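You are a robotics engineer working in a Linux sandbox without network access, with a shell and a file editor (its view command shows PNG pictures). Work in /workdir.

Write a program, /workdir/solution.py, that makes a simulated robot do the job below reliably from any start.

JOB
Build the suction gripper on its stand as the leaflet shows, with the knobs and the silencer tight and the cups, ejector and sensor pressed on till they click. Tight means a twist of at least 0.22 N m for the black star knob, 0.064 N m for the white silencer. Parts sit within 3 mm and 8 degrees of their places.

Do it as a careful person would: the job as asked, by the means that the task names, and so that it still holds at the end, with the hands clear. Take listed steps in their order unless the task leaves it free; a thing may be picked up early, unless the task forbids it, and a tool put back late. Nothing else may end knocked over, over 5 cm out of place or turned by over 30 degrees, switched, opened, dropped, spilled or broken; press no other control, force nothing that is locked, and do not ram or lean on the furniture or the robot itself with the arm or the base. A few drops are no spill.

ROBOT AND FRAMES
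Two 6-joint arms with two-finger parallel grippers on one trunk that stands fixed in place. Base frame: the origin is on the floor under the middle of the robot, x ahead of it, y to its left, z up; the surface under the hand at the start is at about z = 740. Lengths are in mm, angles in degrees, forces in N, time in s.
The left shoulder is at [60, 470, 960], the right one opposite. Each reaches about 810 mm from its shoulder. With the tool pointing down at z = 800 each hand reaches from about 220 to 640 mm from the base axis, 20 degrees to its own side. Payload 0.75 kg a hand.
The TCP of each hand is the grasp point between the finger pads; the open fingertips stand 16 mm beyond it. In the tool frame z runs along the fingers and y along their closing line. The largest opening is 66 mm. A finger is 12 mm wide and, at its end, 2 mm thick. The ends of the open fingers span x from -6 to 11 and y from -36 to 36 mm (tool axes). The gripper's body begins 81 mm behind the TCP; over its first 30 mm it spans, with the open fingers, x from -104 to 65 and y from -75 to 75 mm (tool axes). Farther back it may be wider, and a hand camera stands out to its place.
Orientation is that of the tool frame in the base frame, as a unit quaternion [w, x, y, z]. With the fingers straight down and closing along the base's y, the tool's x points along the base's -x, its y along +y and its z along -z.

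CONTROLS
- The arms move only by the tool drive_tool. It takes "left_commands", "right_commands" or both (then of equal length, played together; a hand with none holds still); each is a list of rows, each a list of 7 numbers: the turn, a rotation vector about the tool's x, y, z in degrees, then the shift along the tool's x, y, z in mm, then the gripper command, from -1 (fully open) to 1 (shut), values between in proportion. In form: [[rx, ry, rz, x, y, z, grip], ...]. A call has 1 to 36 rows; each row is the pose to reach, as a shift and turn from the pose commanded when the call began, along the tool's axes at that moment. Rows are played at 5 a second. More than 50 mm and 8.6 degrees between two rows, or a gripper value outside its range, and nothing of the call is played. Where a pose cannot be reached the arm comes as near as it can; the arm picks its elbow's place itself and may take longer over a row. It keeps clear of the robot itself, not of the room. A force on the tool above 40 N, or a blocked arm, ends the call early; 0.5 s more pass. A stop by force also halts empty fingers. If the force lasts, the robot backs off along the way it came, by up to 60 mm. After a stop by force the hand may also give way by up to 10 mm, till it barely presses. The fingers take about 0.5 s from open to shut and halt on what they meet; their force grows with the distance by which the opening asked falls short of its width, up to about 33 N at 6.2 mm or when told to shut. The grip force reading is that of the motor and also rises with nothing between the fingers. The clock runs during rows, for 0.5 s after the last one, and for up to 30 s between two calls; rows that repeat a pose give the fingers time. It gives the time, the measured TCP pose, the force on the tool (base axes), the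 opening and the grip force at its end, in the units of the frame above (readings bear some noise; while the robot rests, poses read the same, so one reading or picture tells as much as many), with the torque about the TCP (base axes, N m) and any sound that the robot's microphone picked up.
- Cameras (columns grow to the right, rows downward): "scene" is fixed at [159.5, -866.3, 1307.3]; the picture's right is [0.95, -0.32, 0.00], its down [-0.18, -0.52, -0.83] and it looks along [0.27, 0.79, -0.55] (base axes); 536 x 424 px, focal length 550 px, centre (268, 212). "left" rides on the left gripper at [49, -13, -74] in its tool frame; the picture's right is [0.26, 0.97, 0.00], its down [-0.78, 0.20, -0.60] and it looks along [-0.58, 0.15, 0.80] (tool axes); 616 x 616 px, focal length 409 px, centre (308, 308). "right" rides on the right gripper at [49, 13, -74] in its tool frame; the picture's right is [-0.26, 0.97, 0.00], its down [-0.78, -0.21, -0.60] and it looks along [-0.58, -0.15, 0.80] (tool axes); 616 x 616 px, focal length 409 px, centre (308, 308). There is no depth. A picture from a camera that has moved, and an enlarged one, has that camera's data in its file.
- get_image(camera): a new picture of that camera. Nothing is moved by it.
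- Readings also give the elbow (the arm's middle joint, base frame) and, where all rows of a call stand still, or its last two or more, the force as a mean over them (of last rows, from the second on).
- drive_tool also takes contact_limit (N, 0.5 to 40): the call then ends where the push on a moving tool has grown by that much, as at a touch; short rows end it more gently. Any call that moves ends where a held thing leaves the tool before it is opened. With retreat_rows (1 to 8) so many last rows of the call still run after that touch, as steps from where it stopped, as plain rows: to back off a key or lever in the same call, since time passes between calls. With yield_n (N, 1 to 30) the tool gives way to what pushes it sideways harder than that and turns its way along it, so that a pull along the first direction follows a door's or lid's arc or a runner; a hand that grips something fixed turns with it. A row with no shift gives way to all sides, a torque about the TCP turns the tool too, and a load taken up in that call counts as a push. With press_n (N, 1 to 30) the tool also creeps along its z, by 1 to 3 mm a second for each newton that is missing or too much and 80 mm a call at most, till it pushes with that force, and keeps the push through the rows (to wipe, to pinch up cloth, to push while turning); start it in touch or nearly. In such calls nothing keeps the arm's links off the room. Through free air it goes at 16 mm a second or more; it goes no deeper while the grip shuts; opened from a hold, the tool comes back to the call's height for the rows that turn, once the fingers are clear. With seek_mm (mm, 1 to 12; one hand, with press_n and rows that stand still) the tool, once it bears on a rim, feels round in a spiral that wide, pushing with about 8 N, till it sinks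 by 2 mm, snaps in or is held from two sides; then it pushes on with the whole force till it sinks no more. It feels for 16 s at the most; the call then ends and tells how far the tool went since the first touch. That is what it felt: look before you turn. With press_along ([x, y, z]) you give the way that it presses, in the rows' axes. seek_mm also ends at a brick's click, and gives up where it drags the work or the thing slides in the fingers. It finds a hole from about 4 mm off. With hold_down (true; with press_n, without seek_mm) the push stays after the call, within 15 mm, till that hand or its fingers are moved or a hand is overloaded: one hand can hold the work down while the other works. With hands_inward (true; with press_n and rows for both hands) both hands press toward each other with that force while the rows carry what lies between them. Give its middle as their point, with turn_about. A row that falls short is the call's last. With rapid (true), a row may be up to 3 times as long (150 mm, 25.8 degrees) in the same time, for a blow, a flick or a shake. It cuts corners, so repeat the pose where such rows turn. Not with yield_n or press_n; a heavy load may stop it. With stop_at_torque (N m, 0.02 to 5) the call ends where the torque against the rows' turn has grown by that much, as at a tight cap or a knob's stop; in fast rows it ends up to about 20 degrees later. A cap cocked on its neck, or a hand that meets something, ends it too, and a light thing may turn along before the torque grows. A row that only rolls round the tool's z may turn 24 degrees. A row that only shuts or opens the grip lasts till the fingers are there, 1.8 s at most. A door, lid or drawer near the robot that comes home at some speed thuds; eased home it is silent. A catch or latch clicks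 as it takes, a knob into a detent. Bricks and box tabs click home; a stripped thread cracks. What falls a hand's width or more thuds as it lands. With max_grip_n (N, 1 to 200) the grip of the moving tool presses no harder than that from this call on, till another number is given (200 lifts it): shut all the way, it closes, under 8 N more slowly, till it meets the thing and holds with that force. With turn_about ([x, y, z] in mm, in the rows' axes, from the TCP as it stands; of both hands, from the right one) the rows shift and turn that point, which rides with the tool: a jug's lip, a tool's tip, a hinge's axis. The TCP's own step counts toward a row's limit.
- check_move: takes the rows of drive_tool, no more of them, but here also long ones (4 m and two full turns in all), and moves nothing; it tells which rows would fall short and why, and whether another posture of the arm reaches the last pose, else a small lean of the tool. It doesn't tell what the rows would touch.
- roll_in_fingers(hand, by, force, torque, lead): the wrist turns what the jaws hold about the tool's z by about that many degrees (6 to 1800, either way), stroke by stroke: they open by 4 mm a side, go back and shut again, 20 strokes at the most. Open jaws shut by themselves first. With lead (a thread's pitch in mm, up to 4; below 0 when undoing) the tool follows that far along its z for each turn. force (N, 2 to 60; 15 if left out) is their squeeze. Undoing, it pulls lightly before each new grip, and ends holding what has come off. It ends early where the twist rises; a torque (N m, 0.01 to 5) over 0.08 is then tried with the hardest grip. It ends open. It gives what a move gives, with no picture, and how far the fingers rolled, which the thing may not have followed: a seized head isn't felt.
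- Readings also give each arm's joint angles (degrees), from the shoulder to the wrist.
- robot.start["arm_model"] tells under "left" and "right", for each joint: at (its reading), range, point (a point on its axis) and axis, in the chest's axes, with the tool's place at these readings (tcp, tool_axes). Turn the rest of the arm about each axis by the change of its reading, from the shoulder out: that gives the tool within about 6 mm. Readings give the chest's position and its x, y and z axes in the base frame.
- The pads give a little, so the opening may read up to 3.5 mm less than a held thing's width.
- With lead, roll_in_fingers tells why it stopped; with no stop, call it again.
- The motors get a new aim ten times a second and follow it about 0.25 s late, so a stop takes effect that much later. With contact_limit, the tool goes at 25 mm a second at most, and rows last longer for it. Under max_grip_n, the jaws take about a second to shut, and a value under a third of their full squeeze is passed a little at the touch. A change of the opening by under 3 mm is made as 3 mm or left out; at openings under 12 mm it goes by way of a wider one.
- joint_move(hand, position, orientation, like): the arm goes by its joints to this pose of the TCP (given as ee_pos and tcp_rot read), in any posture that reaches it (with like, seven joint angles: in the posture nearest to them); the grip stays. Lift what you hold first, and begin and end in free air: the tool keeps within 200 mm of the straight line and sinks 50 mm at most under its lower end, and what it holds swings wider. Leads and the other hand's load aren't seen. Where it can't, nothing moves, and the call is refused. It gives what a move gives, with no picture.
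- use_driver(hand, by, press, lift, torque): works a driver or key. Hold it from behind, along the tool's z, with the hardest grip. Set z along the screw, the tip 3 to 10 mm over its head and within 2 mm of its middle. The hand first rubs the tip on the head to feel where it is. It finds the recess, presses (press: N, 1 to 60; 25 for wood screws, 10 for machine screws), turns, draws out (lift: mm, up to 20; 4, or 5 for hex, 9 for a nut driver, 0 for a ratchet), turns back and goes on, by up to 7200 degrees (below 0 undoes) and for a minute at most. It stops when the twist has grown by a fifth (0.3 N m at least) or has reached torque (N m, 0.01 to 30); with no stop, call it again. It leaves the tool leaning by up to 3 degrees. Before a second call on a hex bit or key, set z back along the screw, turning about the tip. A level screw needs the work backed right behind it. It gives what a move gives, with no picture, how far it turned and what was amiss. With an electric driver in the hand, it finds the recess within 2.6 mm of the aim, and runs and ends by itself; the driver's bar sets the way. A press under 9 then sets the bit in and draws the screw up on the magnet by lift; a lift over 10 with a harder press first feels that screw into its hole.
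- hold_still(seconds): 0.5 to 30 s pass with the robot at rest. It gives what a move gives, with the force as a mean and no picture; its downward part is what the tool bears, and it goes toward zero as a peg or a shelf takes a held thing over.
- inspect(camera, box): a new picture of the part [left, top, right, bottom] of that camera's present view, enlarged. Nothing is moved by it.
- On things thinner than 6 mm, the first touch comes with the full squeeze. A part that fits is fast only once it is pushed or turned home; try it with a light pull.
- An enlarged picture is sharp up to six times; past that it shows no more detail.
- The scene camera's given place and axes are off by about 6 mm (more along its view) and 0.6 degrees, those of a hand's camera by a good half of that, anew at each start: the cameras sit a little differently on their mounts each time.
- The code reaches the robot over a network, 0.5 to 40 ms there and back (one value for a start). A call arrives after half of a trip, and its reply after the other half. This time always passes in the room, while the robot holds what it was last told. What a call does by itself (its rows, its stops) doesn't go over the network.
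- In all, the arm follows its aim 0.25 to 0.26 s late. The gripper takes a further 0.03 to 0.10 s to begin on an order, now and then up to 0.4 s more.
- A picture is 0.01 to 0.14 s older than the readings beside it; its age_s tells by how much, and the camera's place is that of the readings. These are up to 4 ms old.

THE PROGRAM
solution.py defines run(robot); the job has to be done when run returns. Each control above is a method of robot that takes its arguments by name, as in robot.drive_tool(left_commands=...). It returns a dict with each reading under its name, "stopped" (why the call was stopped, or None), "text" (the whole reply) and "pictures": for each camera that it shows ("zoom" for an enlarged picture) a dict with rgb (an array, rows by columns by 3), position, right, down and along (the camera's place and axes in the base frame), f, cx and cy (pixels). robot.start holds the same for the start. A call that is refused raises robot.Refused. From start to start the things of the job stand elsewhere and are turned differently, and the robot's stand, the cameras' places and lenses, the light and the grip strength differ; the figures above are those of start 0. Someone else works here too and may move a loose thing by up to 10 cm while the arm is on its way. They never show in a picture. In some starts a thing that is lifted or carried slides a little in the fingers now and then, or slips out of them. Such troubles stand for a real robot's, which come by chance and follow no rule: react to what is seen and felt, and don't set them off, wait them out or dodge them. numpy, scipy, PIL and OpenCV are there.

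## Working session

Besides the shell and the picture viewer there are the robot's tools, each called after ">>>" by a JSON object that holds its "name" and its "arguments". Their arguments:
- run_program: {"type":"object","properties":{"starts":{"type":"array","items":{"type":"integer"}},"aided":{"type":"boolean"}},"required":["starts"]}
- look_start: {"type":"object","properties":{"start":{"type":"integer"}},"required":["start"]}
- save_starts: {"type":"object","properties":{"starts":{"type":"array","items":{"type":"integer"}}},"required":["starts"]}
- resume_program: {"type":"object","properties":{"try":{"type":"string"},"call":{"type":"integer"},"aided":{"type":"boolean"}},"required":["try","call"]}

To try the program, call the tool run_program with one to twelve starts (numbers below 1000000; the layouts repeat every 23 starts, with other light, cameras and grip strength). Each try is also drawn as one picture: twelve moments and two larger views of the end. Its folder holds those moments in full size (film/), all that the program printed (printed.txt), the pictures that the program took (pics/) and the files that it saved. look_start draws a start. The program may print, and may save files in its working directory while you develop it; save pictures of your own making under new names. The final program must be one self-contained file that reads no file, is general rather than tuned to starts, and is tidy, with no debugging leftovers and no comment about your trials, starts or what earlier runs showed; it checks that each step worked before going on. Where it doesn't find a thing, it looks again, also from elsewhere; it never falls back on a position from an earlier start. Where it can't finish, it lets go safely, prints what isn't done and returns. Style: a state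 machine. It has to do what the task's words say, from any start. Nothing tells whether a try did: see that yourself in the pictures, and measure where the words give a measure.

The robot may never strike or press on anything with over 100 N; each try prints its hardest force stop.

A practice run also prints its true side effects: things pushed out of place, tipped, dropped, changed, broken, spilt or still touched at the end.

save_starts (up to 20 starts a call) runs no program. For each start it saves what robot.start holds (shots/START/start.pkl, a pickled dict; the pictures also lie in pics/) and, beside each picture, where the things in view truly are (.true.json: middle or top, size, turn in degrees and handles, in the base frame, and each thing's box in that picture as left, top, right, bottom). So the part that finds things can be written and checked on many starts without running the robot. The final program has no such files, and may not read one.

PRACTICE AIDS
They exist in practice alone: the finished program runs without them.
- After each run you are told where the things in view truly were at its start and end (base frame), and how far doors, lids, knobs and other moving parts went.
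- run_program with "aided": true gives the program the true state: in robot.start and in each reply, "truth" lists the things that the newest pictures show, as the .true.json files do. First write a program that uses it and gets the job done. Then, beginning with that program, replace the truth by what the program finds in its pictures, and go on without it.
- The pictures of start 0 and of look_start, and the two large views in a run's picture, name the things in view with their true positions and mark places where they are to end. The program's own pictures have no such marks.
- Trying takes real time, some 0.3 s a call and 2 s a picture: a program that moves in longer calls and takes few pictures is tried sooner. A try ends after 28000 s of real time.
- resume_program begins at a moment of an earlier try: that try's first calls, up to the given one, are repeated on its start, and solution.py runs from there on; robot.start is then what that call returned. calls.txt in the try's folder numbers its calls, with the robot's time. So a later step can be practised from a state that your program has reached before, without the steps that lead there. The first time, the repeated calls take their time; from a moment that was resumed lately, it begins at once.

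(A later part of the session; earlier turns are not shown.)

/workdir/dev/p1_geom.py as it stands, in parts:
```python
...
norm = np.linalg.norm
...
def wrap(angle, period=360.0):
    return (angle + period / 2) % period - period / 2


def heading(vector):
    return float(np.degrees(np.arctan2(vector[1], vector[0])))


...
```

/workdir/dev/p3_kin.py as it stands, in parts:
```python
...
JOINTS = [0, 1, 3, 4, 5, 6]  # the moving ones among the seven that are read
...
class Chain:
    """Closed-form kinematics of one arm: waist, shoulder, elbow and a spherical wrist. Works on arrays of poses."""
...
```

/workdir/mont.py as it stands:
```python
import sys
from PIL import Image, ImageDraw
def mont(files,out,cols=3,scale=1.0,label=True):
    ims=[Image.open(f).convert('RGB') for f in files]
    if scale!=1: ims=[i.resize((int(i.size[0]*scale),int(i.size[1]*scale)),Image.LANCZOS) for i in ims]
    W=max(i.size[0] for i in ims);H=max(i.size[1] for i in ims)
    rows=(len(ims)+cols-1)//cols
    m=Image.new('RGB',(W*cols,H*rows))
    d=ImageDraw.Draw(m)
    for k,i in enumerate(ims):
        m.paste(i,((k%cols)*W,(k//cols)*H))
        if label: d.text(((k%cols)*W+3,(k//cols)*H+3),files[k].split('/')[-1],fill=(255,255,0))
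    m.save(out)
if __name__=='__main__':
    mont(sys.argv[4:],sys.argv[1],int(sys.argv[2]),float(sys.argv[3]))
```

```bash
cd /workdir; ls shots/1 shots/1/pics; python3 mont.py m.png 3 0.8 shots/1/pics/000_left.png shots/1/pics/000_right.png shots/1/pics/000_scene.png shots/4/pics/000_left.png shots/4/pics/000_right.png shots/4/pics/000_scene.png; cat dev/ana10.py | head -60; cat dev/e7.py; cat lst.py
```

```text
shots/1:
pics
start.pkl

shots/1/pics:
000_left.json
000_left.png
000_left.true.json
000_right.json
000_right.png
000_right.true.json
000_scene.json
000_scene.png
000_scene.true.json
from dv import *
from base0 import q2R
L=pickle.load(open('runs/004_start0/log.pkl','rb'));P=pickle.load(open('P6.pkl','rb'));d=pickle.load(open('shots/0/start.pkl','rb'))
ST=pose((399.3,-20.7,740),turn((0,0,-0.3)));FING=finger_tips(68)+finger_roots(66)
CH={sd:Chain(d['arm_model'][sd],(0,0,960)) for sd in ('left','right')}
obs=[]
for k,e in enumerate(L):
    sd=e['side'];v=View(e['pic']);cam=v.read@inv(MOUNT[sd])@step(P[f'c#{k}'])@MOUNT[sd];g=inv(cam)@ST
    f=Fit(v,STAND,g,[3,3,3,8,8,8],[(FING,inv(MOUNT[sd]))],axes=inv(g)@inv(MOUNT[sd]))
    if f.count<200: continue
    q0=np.array(e['r'][sd+'_joint angles'])[JOINTS]
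    qc=CH[sd].inverse(v.read@inv(MOUNT[sd]),q0);qr=CH[sd].inverse(pose(e['r'][sd+'_ee_pos'],q2R(e['r'][sd+'_tcp_rot'])),q0);qu=CH[sd].inverse(pose(e['cp'],e['cR']),q0)
    if qu is None: qu=qc
    obs.append(dict(sd=sd,q0=q0,qc=qc,qr=qr,qu=qu,tool=inv(f.place)@inv(MOUNT[sd])))
    print(k,sd,f.count,round(f.support,2),round(f.error,2),f.spread,'cam-j',qc-q0,'cmd-j',qu-qc)
pickle.dump(obs,open('obs10.pkl','wb'))
def model(x,o,key,mode):
    c=CH[o['sd']];y=x[3:].reshape(2,-1)[int(o['sd']=='right')];q=o[key]+y[:6]
    if 'sag' in mode:
        t,p,a=c.frames(o[key]);tq=np.cross(a,(t[:3,3]-100*t[:3,2])-p)[:,2]/300;q=q-tq*y[18:24]
    if 'play' in mode: q=q+np.sign(o['qu']-o['qc'])*y[24:30]
    if 'gain' in mode: q=q+(o[key]-c.home)/50*y[30:36]
    return (step(y[12:18]) if 'base' in mode else np.eye(4))@c.forward(q)@step(y[6:12])
for key in ('q0','qr','qc'):
  for mode in ('','base','sag','play','sag play','gain','sag gain play') if key=='qc' else ('',):
    s=np.r_[[3]*6,[.4]*3,[2]*3,[.5]*3,[3]*3,[1]*6,[.5]*6,[.5]*6];s=np.r_[5,10,10,s,s]
    def res(x):
        S=ST@step([0,0,x[0],x[1],x[2],0])
        return np.r_[np.concatenate([step_vector(inv(model(x,o,key,mode))@S@o['tool'])/[.1,.1,.1,.4,.4,.4] for o in obs]),x/s]
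    r=least_squares(res,np.zeros(len(s)));e=r.fun[:6*len(obs)].reshape(-1,6)*[.1,.1,.1,.4,.4,.4]
    print(key,mode,'rms',e.std(0));
    if key=='qc':print(r.x[:3]);[print('   ',y[:6],y[6:12],y[12:][y[12:]!=0]) for y in r.x[3:].reshape(2,-1).round(2)]
import pickle
def run(robot):
    LOG=[]
    for sd,s in (('left',1),('right',-1)):
        arm=Arm(robot,sd);ch=arm.chain
        def err(T): return np.r_[arm.tool[:3,3]-T[:3,3],angle_between(arm.tool[:3,2],T[:3,2])]
        def lean(P,t,r):
            P=np.array(P)*(1,s,1);h=heading(P-ch.shoulder);return tool_down(P,h)@spin(y=-t)@spin(z=r)
        f0=arm.follow;E=[]
        def follow(w,**k):
            r=f0(w,**k);E.append(err(arm.forward(w[-1])));return r
        arm.follow=follow
        for P,t,r in (((420,30,880),0,0),((470,130,890),0,40),((330,120,890),0,-60),((550,30,870),22,0),((400,400,850),0,0),((250,500,850),0,0),((570,20,870),30,0),((620,90,850),45,0),((450,300,850),-30,0),((500,100,890),10,0)):
            T=lean(P,t,r);del E[:];print(P,arm.stretch(T),arm.solve(T),arm.chain.inverse(T))
            up=lambda T,h:arm.solve(shift(*(-T[:3,2]*h))@shift(*-unit((T[:3,3]-ch.shoulder)*(1,1,0))*h*.4)@T)
            arm.follow([up(T,70)]);arm.follow([up(T,30)],speed=15)
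            d=-EZ if t<35 else T[:3,2]
            arm.settle(T,d)
            for dz in (8,25):
                arm.advance(shift(*d*dz)@T);E.append(err(shift(*d*dz)@T))
            LOG.append((P,str(t),np.array(E),arm.sense))
            arm.follow([up(T,60)])
        arm.follow([arm.solve(tool_down((290,s*530,1080),s*15))])
    pickle.dump(LOG,open('log.pkl','wb'))
import json,sys,glob
for s in sys.argv[1:]:
    seen={}
    for f in sorted(glob.glob(f'shots/{s}/pics/*.true.json')):
        d=json.load(open(f))
        for t in d['things']:
            seen[(t['name'],tuple(t['centre']))]=t
        ks=set(d.keys())
    print('start',s,ks)
    for k in sorted(seen):
        t=seen[k]; print('  ',{a:b for a,b in t.items() if a!='box'})
```

View /workdir/m.png

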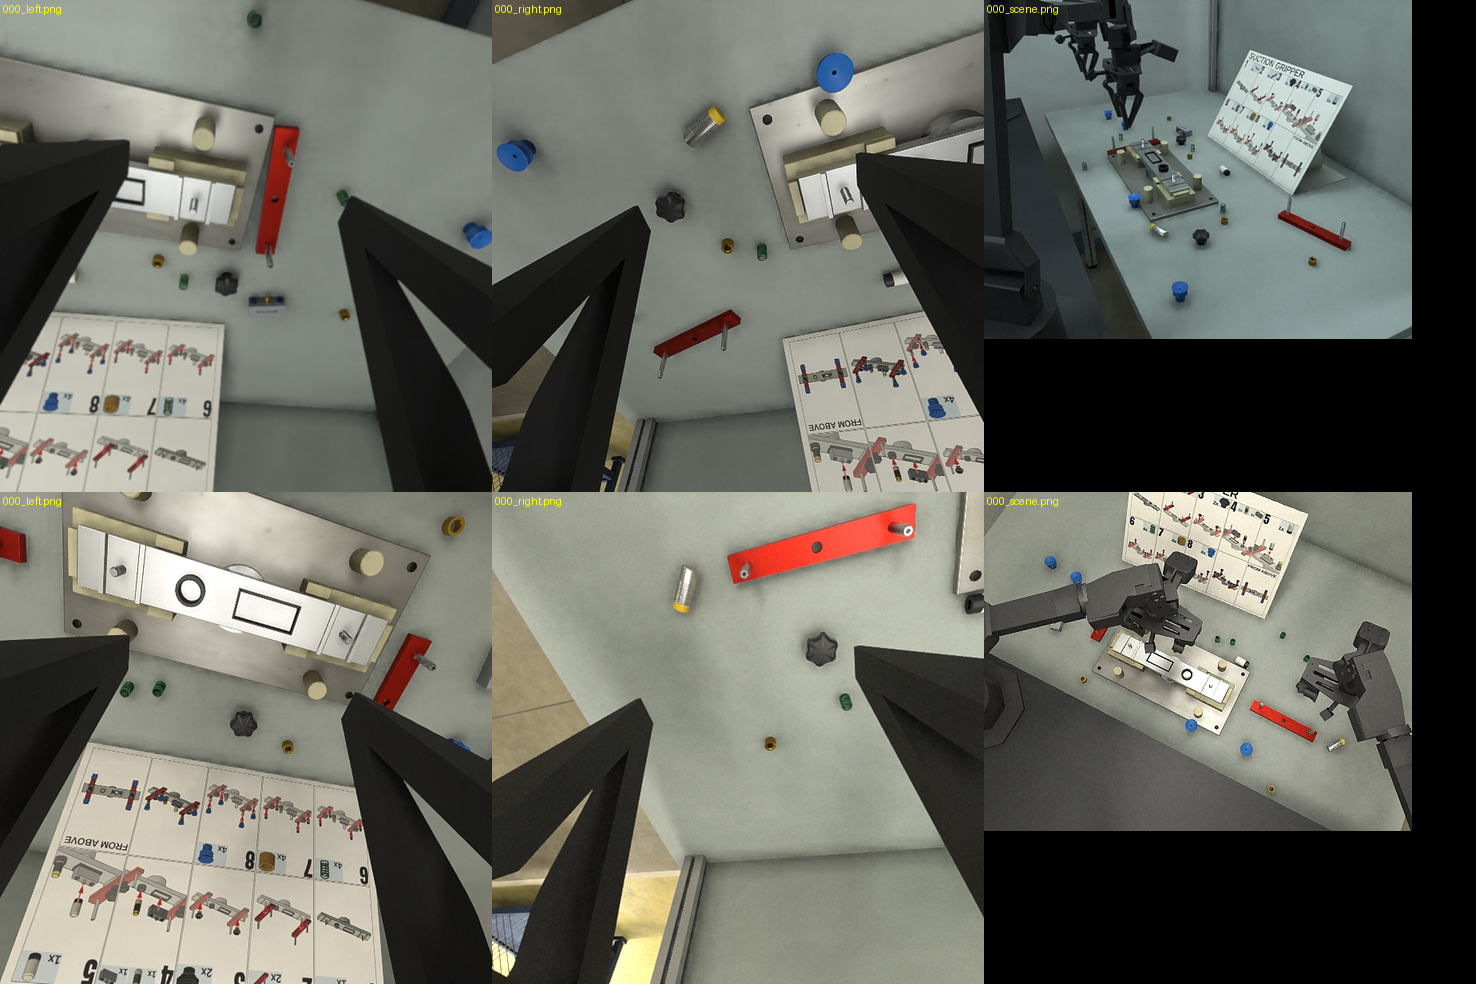

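```bash
cd /workdir; cat > dev/t9.py <<'E'
from dv import *
import collections
R=collections.defaultdict(list);names=collections.Counter()
for st in range(20):
    seen={}
    for f in sorted(glob.glob(f'shots/{st}/pics/*.true.json')):
        for t in json.load(open(f))['things']: seen[(t['name'],tuple(t['centre']))]=t
    for (n,c),t in seen.items(): names[n]+=1
    if st==1: [print({k:v for k,v in t.items() if k!='box'}) for t in seen.values()]
    S=[t for (n,c),t in seen.items() if 'beam' in n]
    if not S: print(st,'no beam');continue
    c0=np.array(S[0]['centre'])
    P=np.array([t['centre'] for (n,c),t in seen.items()])-c0
    print(st,c0,S[0].get('yaw'),len(P),P.min(0)[:2],P.max(0)[:2])
print(names)
E
python3 dev/t9.py; cat dev/base0.py | head -40
```

```text
0 no beam
{'name': 'green spring', 'centre': [285.0, 169.0, 751.0], 'size': [13.0, 13.0, 22.0], 'yaw': 162.0, 'tilt': 0, 'foot_top_z': [740.0, 762.0]}
{'name': 'red cross arm', 'centre': [453.0, 234.0, 769.0], 'size': [26.0, 170.0, 58.0], 'yaw': -84.0, 'tilt': 0, 'foot_top_z': [740.0, 798.0]}
{'name': 'red cross arm', 'centre': [673.0, -339.0, 769.0], 'size': [26.0, 170.0, 58.0], 'yaw': 19.0, 'tilt': 0, 'foot_top_z': [740.0, 798.0]}
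{'name': 'green spring', 'centre': [435.0, 315.0, 751.0], 'size': [13.0, 13.0, 22.0], 'yaw': -99.0, 'tilt': 0, 'foot_top_z': [740.0, 762.0]}
{'name': 'green spring', 'centre': [531.0, -185.0, 751.0], 'size': [13.0, 13.0, 22.0], 'yaw': -34.0, 'tilt': 0, 'foot_top_z': [740.0, 762.0]}
{'name': 'brass collar', 'centre': [580.0, 102.0, 746.0], 'size': [16.0, 16.0, 12.0], 'yaw': 146.0, 'tilt': 0, 'foot_top_z': [740.0, 752.0]}
{'name': 'brass collar', 'centre': [641.0, 405.0, 746.0], 'size': [16.0, 16.0, 12.0], 'yaw': 83.0, 'tilt': 0, 'foot_top_z': [740.0, 752.0]}
{'name': 'brass collar', 'centre': [603.0, -423.0, 746.0], 'size': [16.0, 16.0, 12.0], 'yaw': 96.0, 'tilt': 0, 'foot_top_z': [740.0, 752.0]}
{'name': 'green spring', 'centre': [608.0, 141.0, 751.0], 'size': [13.0, 13.0, 22.0], 'yaw': 137.0, 'tilt': 0, 'foot_top_z': [740.0, 762.0]}
{'name': 'brass collar', 'centre': [513.0, -225.0, 746.0], 'size': [16.0, 16.0, 12.0], 'yaw': 118.0, 'tilt': 0, 'foot_top_z': [740.0, 752.0]}
{'name': 'blue suction cup', 'centre': [476.0, 393.0, 754.0], 'size': [30.0, 29.0, 29.0], 'yaw': -14.0, 'tilt': 0, 'foot_top_z': [740.0, 769.0]}
{'name': 'blue suction cup', 'centre': [450.0, 510.0, 754.0], 'size': [30.0, 29.0, 29.0], 'yaw': -72.0, 'tilt': 0, 'foot_top_z': [740.0, 769.0]}
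{'name': 'black star knob', 'centre': [597.0, 201.0, 753.0], 'size': [34.0, 34.0, 26.0], 'yaw': 153.0, 'tilt': 0, 'foot_top_z': [740.0, 766.0]}
{'name': 'blue suction cup', 'centre': [327.0, -391.0, 754.0], 'size': [30.0, 29.0, 29.0], 'yaw': 128.0, 'tilt': 0, 'foot_top_z': [740.0, 769.0]}
{'name': 'blue suction cup', 'centre': [351.0, -70.0, 754.0], 'size': [30.0, 29.0, 29.0], 'yaw': 63.0, 'tilt': 0, 'foot_top_z': [740.0, 769.0]}
{'name': 'grey vacuum ejector', 'centre': [635.0, 271.0, 751.0], 'size': [56.0, 22.0, 35.0], 'yaw': -78.0, 'tilt': 90, 'foot_top_z': [740.0, 762.0]}
1 no beam
2 no beam
3 no beam
4 no beam
5 no beam
6 no beam
7 no beam
8 no beam
9 no beam
10 no beam
11 no beam
12 no beam
13 no beam
14 no beam
15 no beam
16 no beam
17 no beam
18 no beam
19 no beam
Counter({'green spring': 77, 'brass collar': 77, 'blue suction cup': 76, 'red cross arm': 40, 'black star knob': 26, 'grey vacuum ejector': 20, 'white silencer': 4})
import numpy as np, pickle
from scipy.spatial.transform import Rotation as Rot
def q2R(q): return Rot.from_quat([q[1],q[2],q[3],q[0]]).as_matrix()
def R2q(R):
    q=Rot.from_matrix(R).as_quat(); return [q[3],q[0],q[1],q[2]]
def rv(v): return Rot.from_rotvec(np.radians(v)).as_matrix()
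def lg(R): return np.degrees(Rot.from_matrix(R).as_rotvec())
DOWN=np.diag([-1.,1,-1])
def down(yaw=0,pitch=0): return rv([0,0,yaw])@rv([0,pitch,0])@DOWN
LOG=[]
class Arm:
    def __init__(s,robot,side):
        s.robot=robot;s.side=side;s.r=robot.start;s.grip=-1
        s.cp,s.cR=s.p.copy(),s.R.copy()
    @property
    def p(s): return np.array(s.r[s.side+'_ee_pos'])
    @property
    def R(s): return q2R(s.r[s.side+'_tcp_rot'])
    def cmd(s,p,R=None,grip=None,step=30,astep=7,extra=0,**kw):
        if R is None: R=s.cR
        if grip is not None: s.grip=grip
        while True:
            d=s.cR.T@(np.array(p)-s.cp); w=lg(s.cR.T@R)
            n=max(1,int(np.ceil(max(np.linalg.norm(d)/step,np.linalg.norm(w)/astep))))
            m=min(n,36-extra)
            rows=[[*(w*i/n),*(d*i/n),s.grip] for i in range(1,m+1)]
            rows+=[rows[-1]]*extra
            s.r=s.robot.drive_tool(**{s.side+'_commands':[[float(x) for x in r] for r in rows]},**kw)
            s.cp=s.cp+s.cR@d*m/n; s.cR=s.cR@rv(w*m/n)
            if s.r['stopped']: print('STOP',s.r['stopped'])
            if m==n or s.r['stopped']: return s.r
    def go(s,p,R,it=2,**kw):
        s.cmd(p,R,**kw)
        for i in range(it):
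            s.cmd(s.cp+np.array(p)-s.p, R@s.R.T@s.cR)
    def shot(s,tag,box=None,cam=None):
        cam=cam or s.side
        r=s.robot.get_image(camera=cam) if box is None else s.robot.inspect(camera=cam,box=box)
        pic=list(r['pictures'].values())[0]
        LOG.append(dict(tag=tag,side=s.side,cam=cam,pic=pic,r={k:v for k,v in s.r.items() if k!='pictures'},r2={k:v for k,v in r.items() if k!='pictures'},cp=s.cp.copy(),cR=s.cR.copy()))
```

```bash
cd /workdir; cat > dev/t9.py <<'E'
from dv import *
for st in range(20):
    seen={}
    for f in sorted(glob.glob(f'shots/{st}/pics/*.true.json')):
        for t in json.load(open(f))['things']: seen[(t['name'],tuple(t['centre']))]=t
    P=np.array([t['centre'] for (n,c),t in seen.items()])
    A=[]
    for (n,c),t in seen.items():
        if 'cross' in n:
            d=np.array(c[:2])-(60,470*np.sign(c[1]));A.append((int(norm(d)),int(abs(wrap(t['yaw']+90-heading(d),180)))))
    print(st,len(P),P.min(0)[:2],P.max(0)[:2],A)
E
python3 dev/t9.py; python3 mont.py m.png 5 0.55 shots/{0..19}/pics/000_scene.png
```

```text
0 16 [ 280. -439.] [672. 397.] [(293, 54), (405, 22)]
1 16 [ 285. -423.] [673. 510.] [(458, 36), (626, 83)]
2 16 [ 245. -423.] [655. 447.] [(283, 34), (393, 8)]
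3 16 [ 250. -525.] [593. 388.] [(546, 70), (355, 53)]
4 16 [ 203. -267.] [584. 557.] [(381, 18), (424, 44)]
5 16 [ 276. -355.] [555. 544.] [(397, 12), (437, 39)]
6 16 [ 250. -394.] [594. 432.] [(557, 64), (436, 22)]
7 16 [ 242. -463.] [562. 365.] [(398, 19), (212, 5)]
8 16 [ 234. -329.] [630. 423.] [(340, 13), (550, 10)]
9 16 [ 239. -492.] [618. 351.] [(267, 21), (374, 12)]
10 16 [ 251. -328.] [663. 581.] [(367, 63), (443, 55)]
11 16 [ 244. -337.] [678. 588.] [(334, 74), (479, 38)]
12 16 [ 253. -366.] [621. 431.] [(418, 70), (310, 52)]
13 16 [ 265. -301.] [713. 384.] [(348, 36), (332, 23)]
14 16 [ 239. -372.] [716. 415.] [(438, 28), (663, 60)]
15 16 [ 221. -380.] [585. 455.] [(400, 25), (291, 33)]
16 16 [ 292. -375.] [651. 451.] [(381, 64), (598, 30)]
17 16 [ 284. -437.] [726. 395.] [(427, 25), (644, 52)]
18 16 [ 248. -475.] [579. 419.] [(397, 39), (337, 67)]
19 16 [ 248. -239.] [581. 606.] [(214, 71), (454, 15)]
```

View /workdir/m.png

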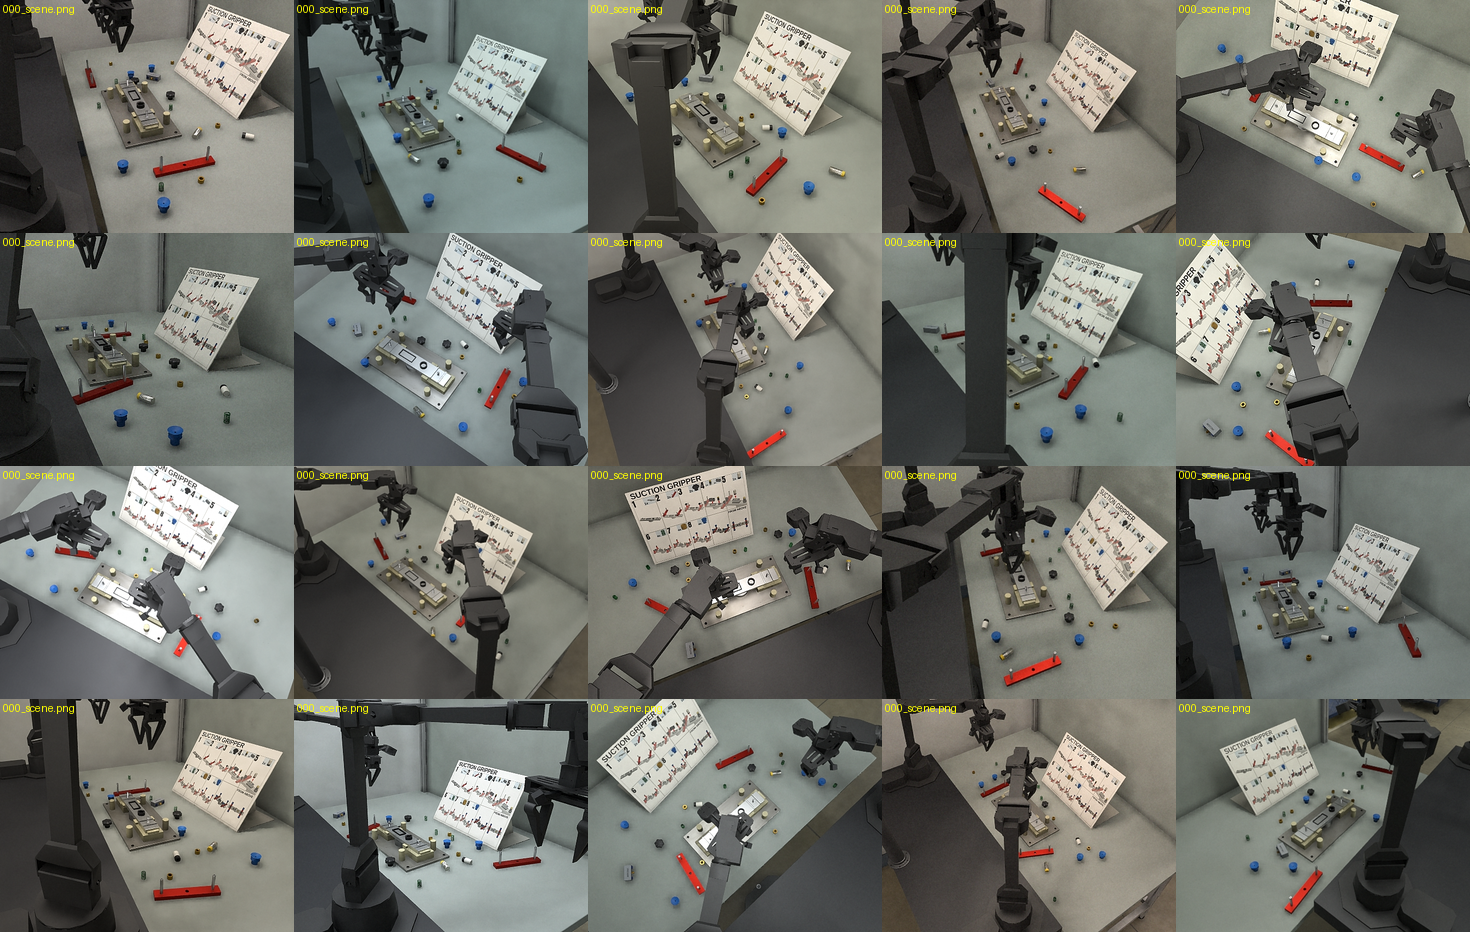

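```bash
cd /workdir; cat > dev/t9.py <<'E'
from dv import *
from base0 import q2R
for st in range(20):
    d=pickle.load(open(f'shots/{st}/start.pkl','rb'))
    print(st,*[(np.round(d[s+'_ee_pos']).tolist(),np.round(np.array(d[s+'_joint angles'])[JOINTS]).tolist(),d[s+'_grip_width']) for s in('left','right')],d['chest position'])
c=Chain(d['arm_model']['left'],np.array([0,0,960]));print(c.limits,c.shoulder,c.upper,c.fore,c.wrist,c.zero,c.signs)
print(d.keys())
E
python3 dev/t9.py; ls runs | tail -5; ls runs/014_start0; head -20 runs/014_start0/calls.txt
```

```text
0 ([333.0, 118.0, 1006.0], [52.0, 18.0, 76.0, 0.0, 88.0, 52.0], 66.0) ([324.0, -141.0, 1043.0], [51.0, 13.0, 76.0, 0.0, 92.0, 51.0], 66.0) [0.2, 0.2, 959.9]
1 ([318.0, 155.0, 1024.0], [51.0, 10.0, 84.0, 0.0, 87.0, 50.0], 66.1) ([326.0, -134.0, 1006.0], [52.0, 15.0, 81.0, -0.0, 86.0, 51.0], 66.1) [-0.1, -0.0, 959.9]
2 ([334.0, 115.0, 1027.0], [52.0, 19.0, 71.0, 0.0, 92.0, 52.0], 66.0) ([325.0, -139.0, 1059.0], [51.0, 14.0, 72.0, 0.0, 95.0, 51.0], 66.0) [-0.2, 0.1, 960.1]
3 ([374.0, 184.0, 1004.0], [42.0, 14.0, 82.0, 0.0, 85.0, 42.0], 65.9) ([307.0, -174.0, 1086.0], [50.0, 6.0, 77.0, 0.0, 98.0, 50.0], 65.9) [0.1, -0.1, 960.2]
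4 ([332.0, 122.0, 1051.0], [52.0, 17.0, 68.0, 0.0, 96.0, 52.0], 66.0) ([363.0, -206.0, 1036.0], [41.0, 9.0, 83.0, 0.0, 89.0, 41.0], 66.0) [0.1, 0.0, 959.9]
5 ([311.0, 170.0, 1103.0], [50.0, 8.0, 72.0, 0.0, 102.0, 50.0], 66.0) ([285.0, -38.0, 1056.0], [62.0, 29.0, 49.0, 0.0, 104.0, 62.0], 66.0) [0.1, 0.1, 959.9]
6 ([336.0, 109.0, 1046.0], [52.0, 20.0, 65.0, 0.0, 96.0, 52.0], 66.0) ([440.0, -276.0, 1005.0], [27.0, 14.0, 82.0, 0.0, 85.0, 27.0], 66.0) [-0.0, 0.2, 960.0]
7 ([325.0, 141.0, 1026.0], [51.0, 13.0, 79.0, 0.0, 89.0, 51.0], 65.9) ([335.0, -108.0, 1003.0], [53.0, 20.0, 73.0, 0.0, 88.0, 52.0], 65.9) [-0.1, 0.1, 960.0]
8 ([264.0, 120.0, 1083.0], [60.0, 10.0, 73.0, 0.0, 98.0, 60.0], 66.0) ([340.0, -92.0, 1021.0], [53.0, 24.0, 64.0, 0.0, 93.0, 53.0], 66.0) [0.1, 0.1, 960.0]
9 ([338.0, 103.0, 981.0], [53.0, 22.0, 75.0, 0.0, 84.0, 53.0], 66.0) ([416.0, -273.0, 1032.0], [29.0, 10.0, 82.0, 0.0, 89.0, 29.0], 66.0) [0.1, -0.1, 960.2]
10 ([336.0, 250.0, 1080.0], [39.0, -0.0, 87.0, 0.0, 95.0, 38.0], 66.1) ([287.0, -18.0, 1059.0], [63.0, 36.0, 36.0, 0.0, 109.0, 63.0], 66.1) [-0.0, 0.1, 960.0]
11 ([349.0, 230.0, 1042.0], [40.0, 4.0, 88.0, 0.0, 89.0, 40.0], 66.1) ([324.0, -139.0, 1044.0], [51.0, 13.0, 76.0, 0.0, 92.0, 51.0], 66.1) [0.1, 0.1, 959.9]
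12 ([337.0, 107.0, 981.0], [53.0, 21.0, 76.0, 0.0, 84.0, 52.0], 65.9) ([307.0, -176.0, 1061.0], [50.0, 5.0, 83.0, -0.0, 93.0, 50.0], 65.9) [0.1, -0.0, 960.0]
13 ([326.0, 138.0, 1025.0], [51.0, 14.0, 78.0, 0.0, 89.0, 51.0], 66.0) ([330.0, -125.0, 1014.0], [52.0, 17.0, 76.0, 0.0, 88.0, 52.0], 66.0) [0.0, -0.0, 959.9]
14 ([368.0, 199.0, 1018.0], [41.0, 11.0, 84.0, 0.0, 86.0, 41.0], 66.0) ([370.0, -194.0, 1034.0], [42.0, 12.0, 80.0, 0.0, 90.0, 41.0], 66.0) [-0.1, 0.0, 959.9]
15 ([258.0, 133.0, 1106.0], [60.0, 8.0, 71.0, 0.0, 102.0, 59.0], 66.0) ([313.0, -165.0, 1085.0], [50.0, 8.0, 75.0, 0.0, 98.0, 50.0], 66.0) [0.1, 0.1, 960.1]
16 ([335.0, 111.0, 981.0], [52.0, 20.0, 78.0, 0.0, 84.0, 52.0], 66.1) ([295.0, -747.0, 1058.0], [-50.0, 2.0, 88.0, -0.0, 92.0, -50.0], 66.1) [0.0, 0.0, 960.0]
17 ([347.0, 66.0, 980.0], [55.0, 30.0, 62.0, 0.0, 89.0, 54.0], 65.9) ([347.0, -287.0, 1029.0], [33.0, -3.0, 99.0, 0.0, 85.0, 32.0], 65.9) [0.1, -0.2, 960.0]
18 ([314.0, 164.0, 1105.0], [50.0, 10.0, 69.0, 0.0, 103.0, 50.0], 65.9) ([328.0, -130.0, 1028.0], [52.0, 16.0, 76.0, 0.0, 90.0, 51.0], 65.9) [0.0, -0.1, 959.9]
19 ([301.0, 187.0, 1079.0], [50.0, 3.0, 82.0, 0.0, 96.0, 49.0], 65.9) ([347.0, -60.0, 980.0], [55.0, 31.0, 60.0, 0.0, 90.0, 55.0], 65.9) [-0.2, -0.2, 960.1]
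[[-175.  175.]
 [-104.   70.]
 [   2.  178.]
 [-175.  175.]
 [-105.  126.]
 [-175.  175.]] [ 60. 470. 960.] 305.89776069791685 300.02048263410285 [  -0.06   -0.02 -199.75] [ -0.   -78.78 -11.22   0.     0.     0.  ] [-1.  1.  1. -1.  1. -1.]
dict_keys(['stopped', 'text', 'clock', 'left_ee_pos', 'left_tcp_rot', 'left_wrist_force', 'left_moment', 'left_grip_width', 'left_finger_force', 'left_joint angles', 'left_elbow', 'right_ee_pos', 'right_tcp_rot', 'right_wrist_force', 'right_moment', 'right_grip_width', 'right_finger_force', 'right_joint angles', 'right_elbow', 'chest position', 'chest axes', 'pictures', 'arm_model'])
010_start0
011_start0
012_start0
013_start0
014_start0
calls.txt
film
film.png
log.pkl
pics
printed.txt
solution.py
1 3.0 s drive_tool
2 3.7 s drive_tool
3 5.8 s drive_tool
4 7.9 s drive_tool
5 10.2 s drive_tool
6 11.3 s drive_tool
7 13.4 s drive_tool
8 14.5 s drive_tool
9 16.6 s drive_tool
10 17.8 s drive_tool
11 19.9 s drive_tool
12 21.0 s drive_tool
13 22.9 s drive_tool
14 24.9 s drive_tool
15 26.8 s drive_tool
16 27.9 s drive_tool
17 29.8 s drive_tool
18 30.9 s drive_tool
19 32.9 s drive_tool
20 34.0 s drive_tool
```

```bash
cd /workdir; df -h . | tail -1; ls runs/004_start0/pics | head -8; cat runs/004_start0/pics/$(ls runs/004_start0/pics | grep json | sed -n 5p); echo; du -sh runs; python3 - <<'E'
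import pickle
d=pickle.load(open('shots/1/start.pkl','rb'))
print(d['text'][:1500]); print({k:(v if k!='rgb' else v.shape) for k,v in d['pictures']['left'].items()})
E
cat dev/t8.py | head -50
```

```text
/dev/vda        252G  1.8G   80G   3% /
000_left.json
000_left.png
000_right.json
000_right.png
000_scene.json
000_scene.png
003_left.json
003_left.png
{"position": [283.6, 80.2, 1017.5], "right": [0.4252, 0.9051, 0.0071], "down": [0.7314, -0.3482, 0.5865], "along": [0.5332, -0.2442, -0.8099], "f": 409.4, "cx": 308.0, "cy": 308.0, "age_s": 0.117}
301M	runs
clock: 0.0
left_ee_pos: [317.7, 155.1, 1024.2]
left_tcp_rot: [-0.006, 0.002, 1.0, 0.008]
left_wrist_force: [-0.1, 0.0, 1.0]
left_moment: [0.0, 0.01, 0.01]
left_grip_width: 66.1
left_finger_force: 0.0
left_joint angles: [50.7, 10.2, 0.0, 83.7, 0.1, 87.2, 50.4]
left_elbow: [131.0, 384.1, 1244.9]
right_ee_pos: [326.3, -134.5, 1006.3]
right_tcp_rot: [-0.005, -0.001, 1.0, -0.008]
right_wrist_force: [0.1, 0.2, -0.4]
right_moment: [-0.04, 0.0, -0.01]
right_grip_width: 66.1
right_finger_force: 0.1
right_joint angles: [51.6, 14.7, 0.0, 80.8, -0.1, 85.6, 51.4]
right_elbow: [142.9, -365.0, 1234.9]
chest position: [-0.1, -0.0, 959.9]
chest axes: [[1.0, 0.0, 0.0], [0.0, 1.0, 0.0], [0.0, 0.0, 1.0]]
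{'position': array([ 269.9,  142. , 1099.1]), 'right': array([-0.2526,  0.9674,  0.0177]), 'down': array([0.7851, 0.1943, 0.5881]), 'along': array([ 0.5655,  0.1625, -0.8085]), 'f': 409.4, 'cx': 308.0, 'cy': 308.0, 'age_s': 0.033, 'rgb': (616, 616, 3)}
from dv import *
print(len(FINGER),len(PALM))
F=pickle.load(open('standfits.pkl','rb'))
# leaflet size and lean from start 0: corners by fitting in all views
d=pickle.load(open('shots/0/start.pkl','rb'));L=pickle.load(open('runs/004_start0/log.pkl','rb'));P=pickle.load(open('P6.pkl','rb'))
ST=pose((399.3,-20.7,737),turn((0,0,-0.3)));FING=finger_tips(68)+finger_roots(66);V=[];C=[];O=[]
for k in (0,1,14,15,16,2):
    e=L[k];sd=e['side'];v=View(e['pic']);cam=v.read@inv(MOUNT[sd])@step(P[f'c#{k}'])@MOUNT[sd];g=inv(cam)@ST
    f=Fit(v,STAND,g,[3,3,3,8,8,8],[(FING,inv(MOUNT[sd]))],axes=inv(g)@inv(MOUNT[sd]));V.append(v);C.append(f.place);O.append([(FING,inv(MOUNT[sd]))])
V.append(View(d['pictures']['scene']));g=F[0,'scene'];C.append(Fit(V[-1],STAND,g,[1,1,1,8,8,8]).place);O.append([])
def scene(Q,k):
    w,h,a=Q['s'];r=h*np.array([np.sin(np.radians(a)),0,np.cos(np.radians(a))])
    return [([Solid('white',[c+(t,s*w/2,0) for s in(1,-1) for c in(np.zeros(3),r) for t in (0,2)])],C[k]@pose((*Q['p'][:2],0),turn((0,0,Q['p'][2]))))]+O[k]
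Q,S=multifit(scene,dict(s=[420,297,30],p=[272,48,6]),dict(s=[20,20,10],p=[20,20,5]),V,reaches=(30,20,12,8,5,3),verbose=False)
print(Q,S)
sheet([wire(V[k].rgb.copy(),V[k],*scene(Q,k)[0]) for k in (0,2,6)],scale=.7)
```

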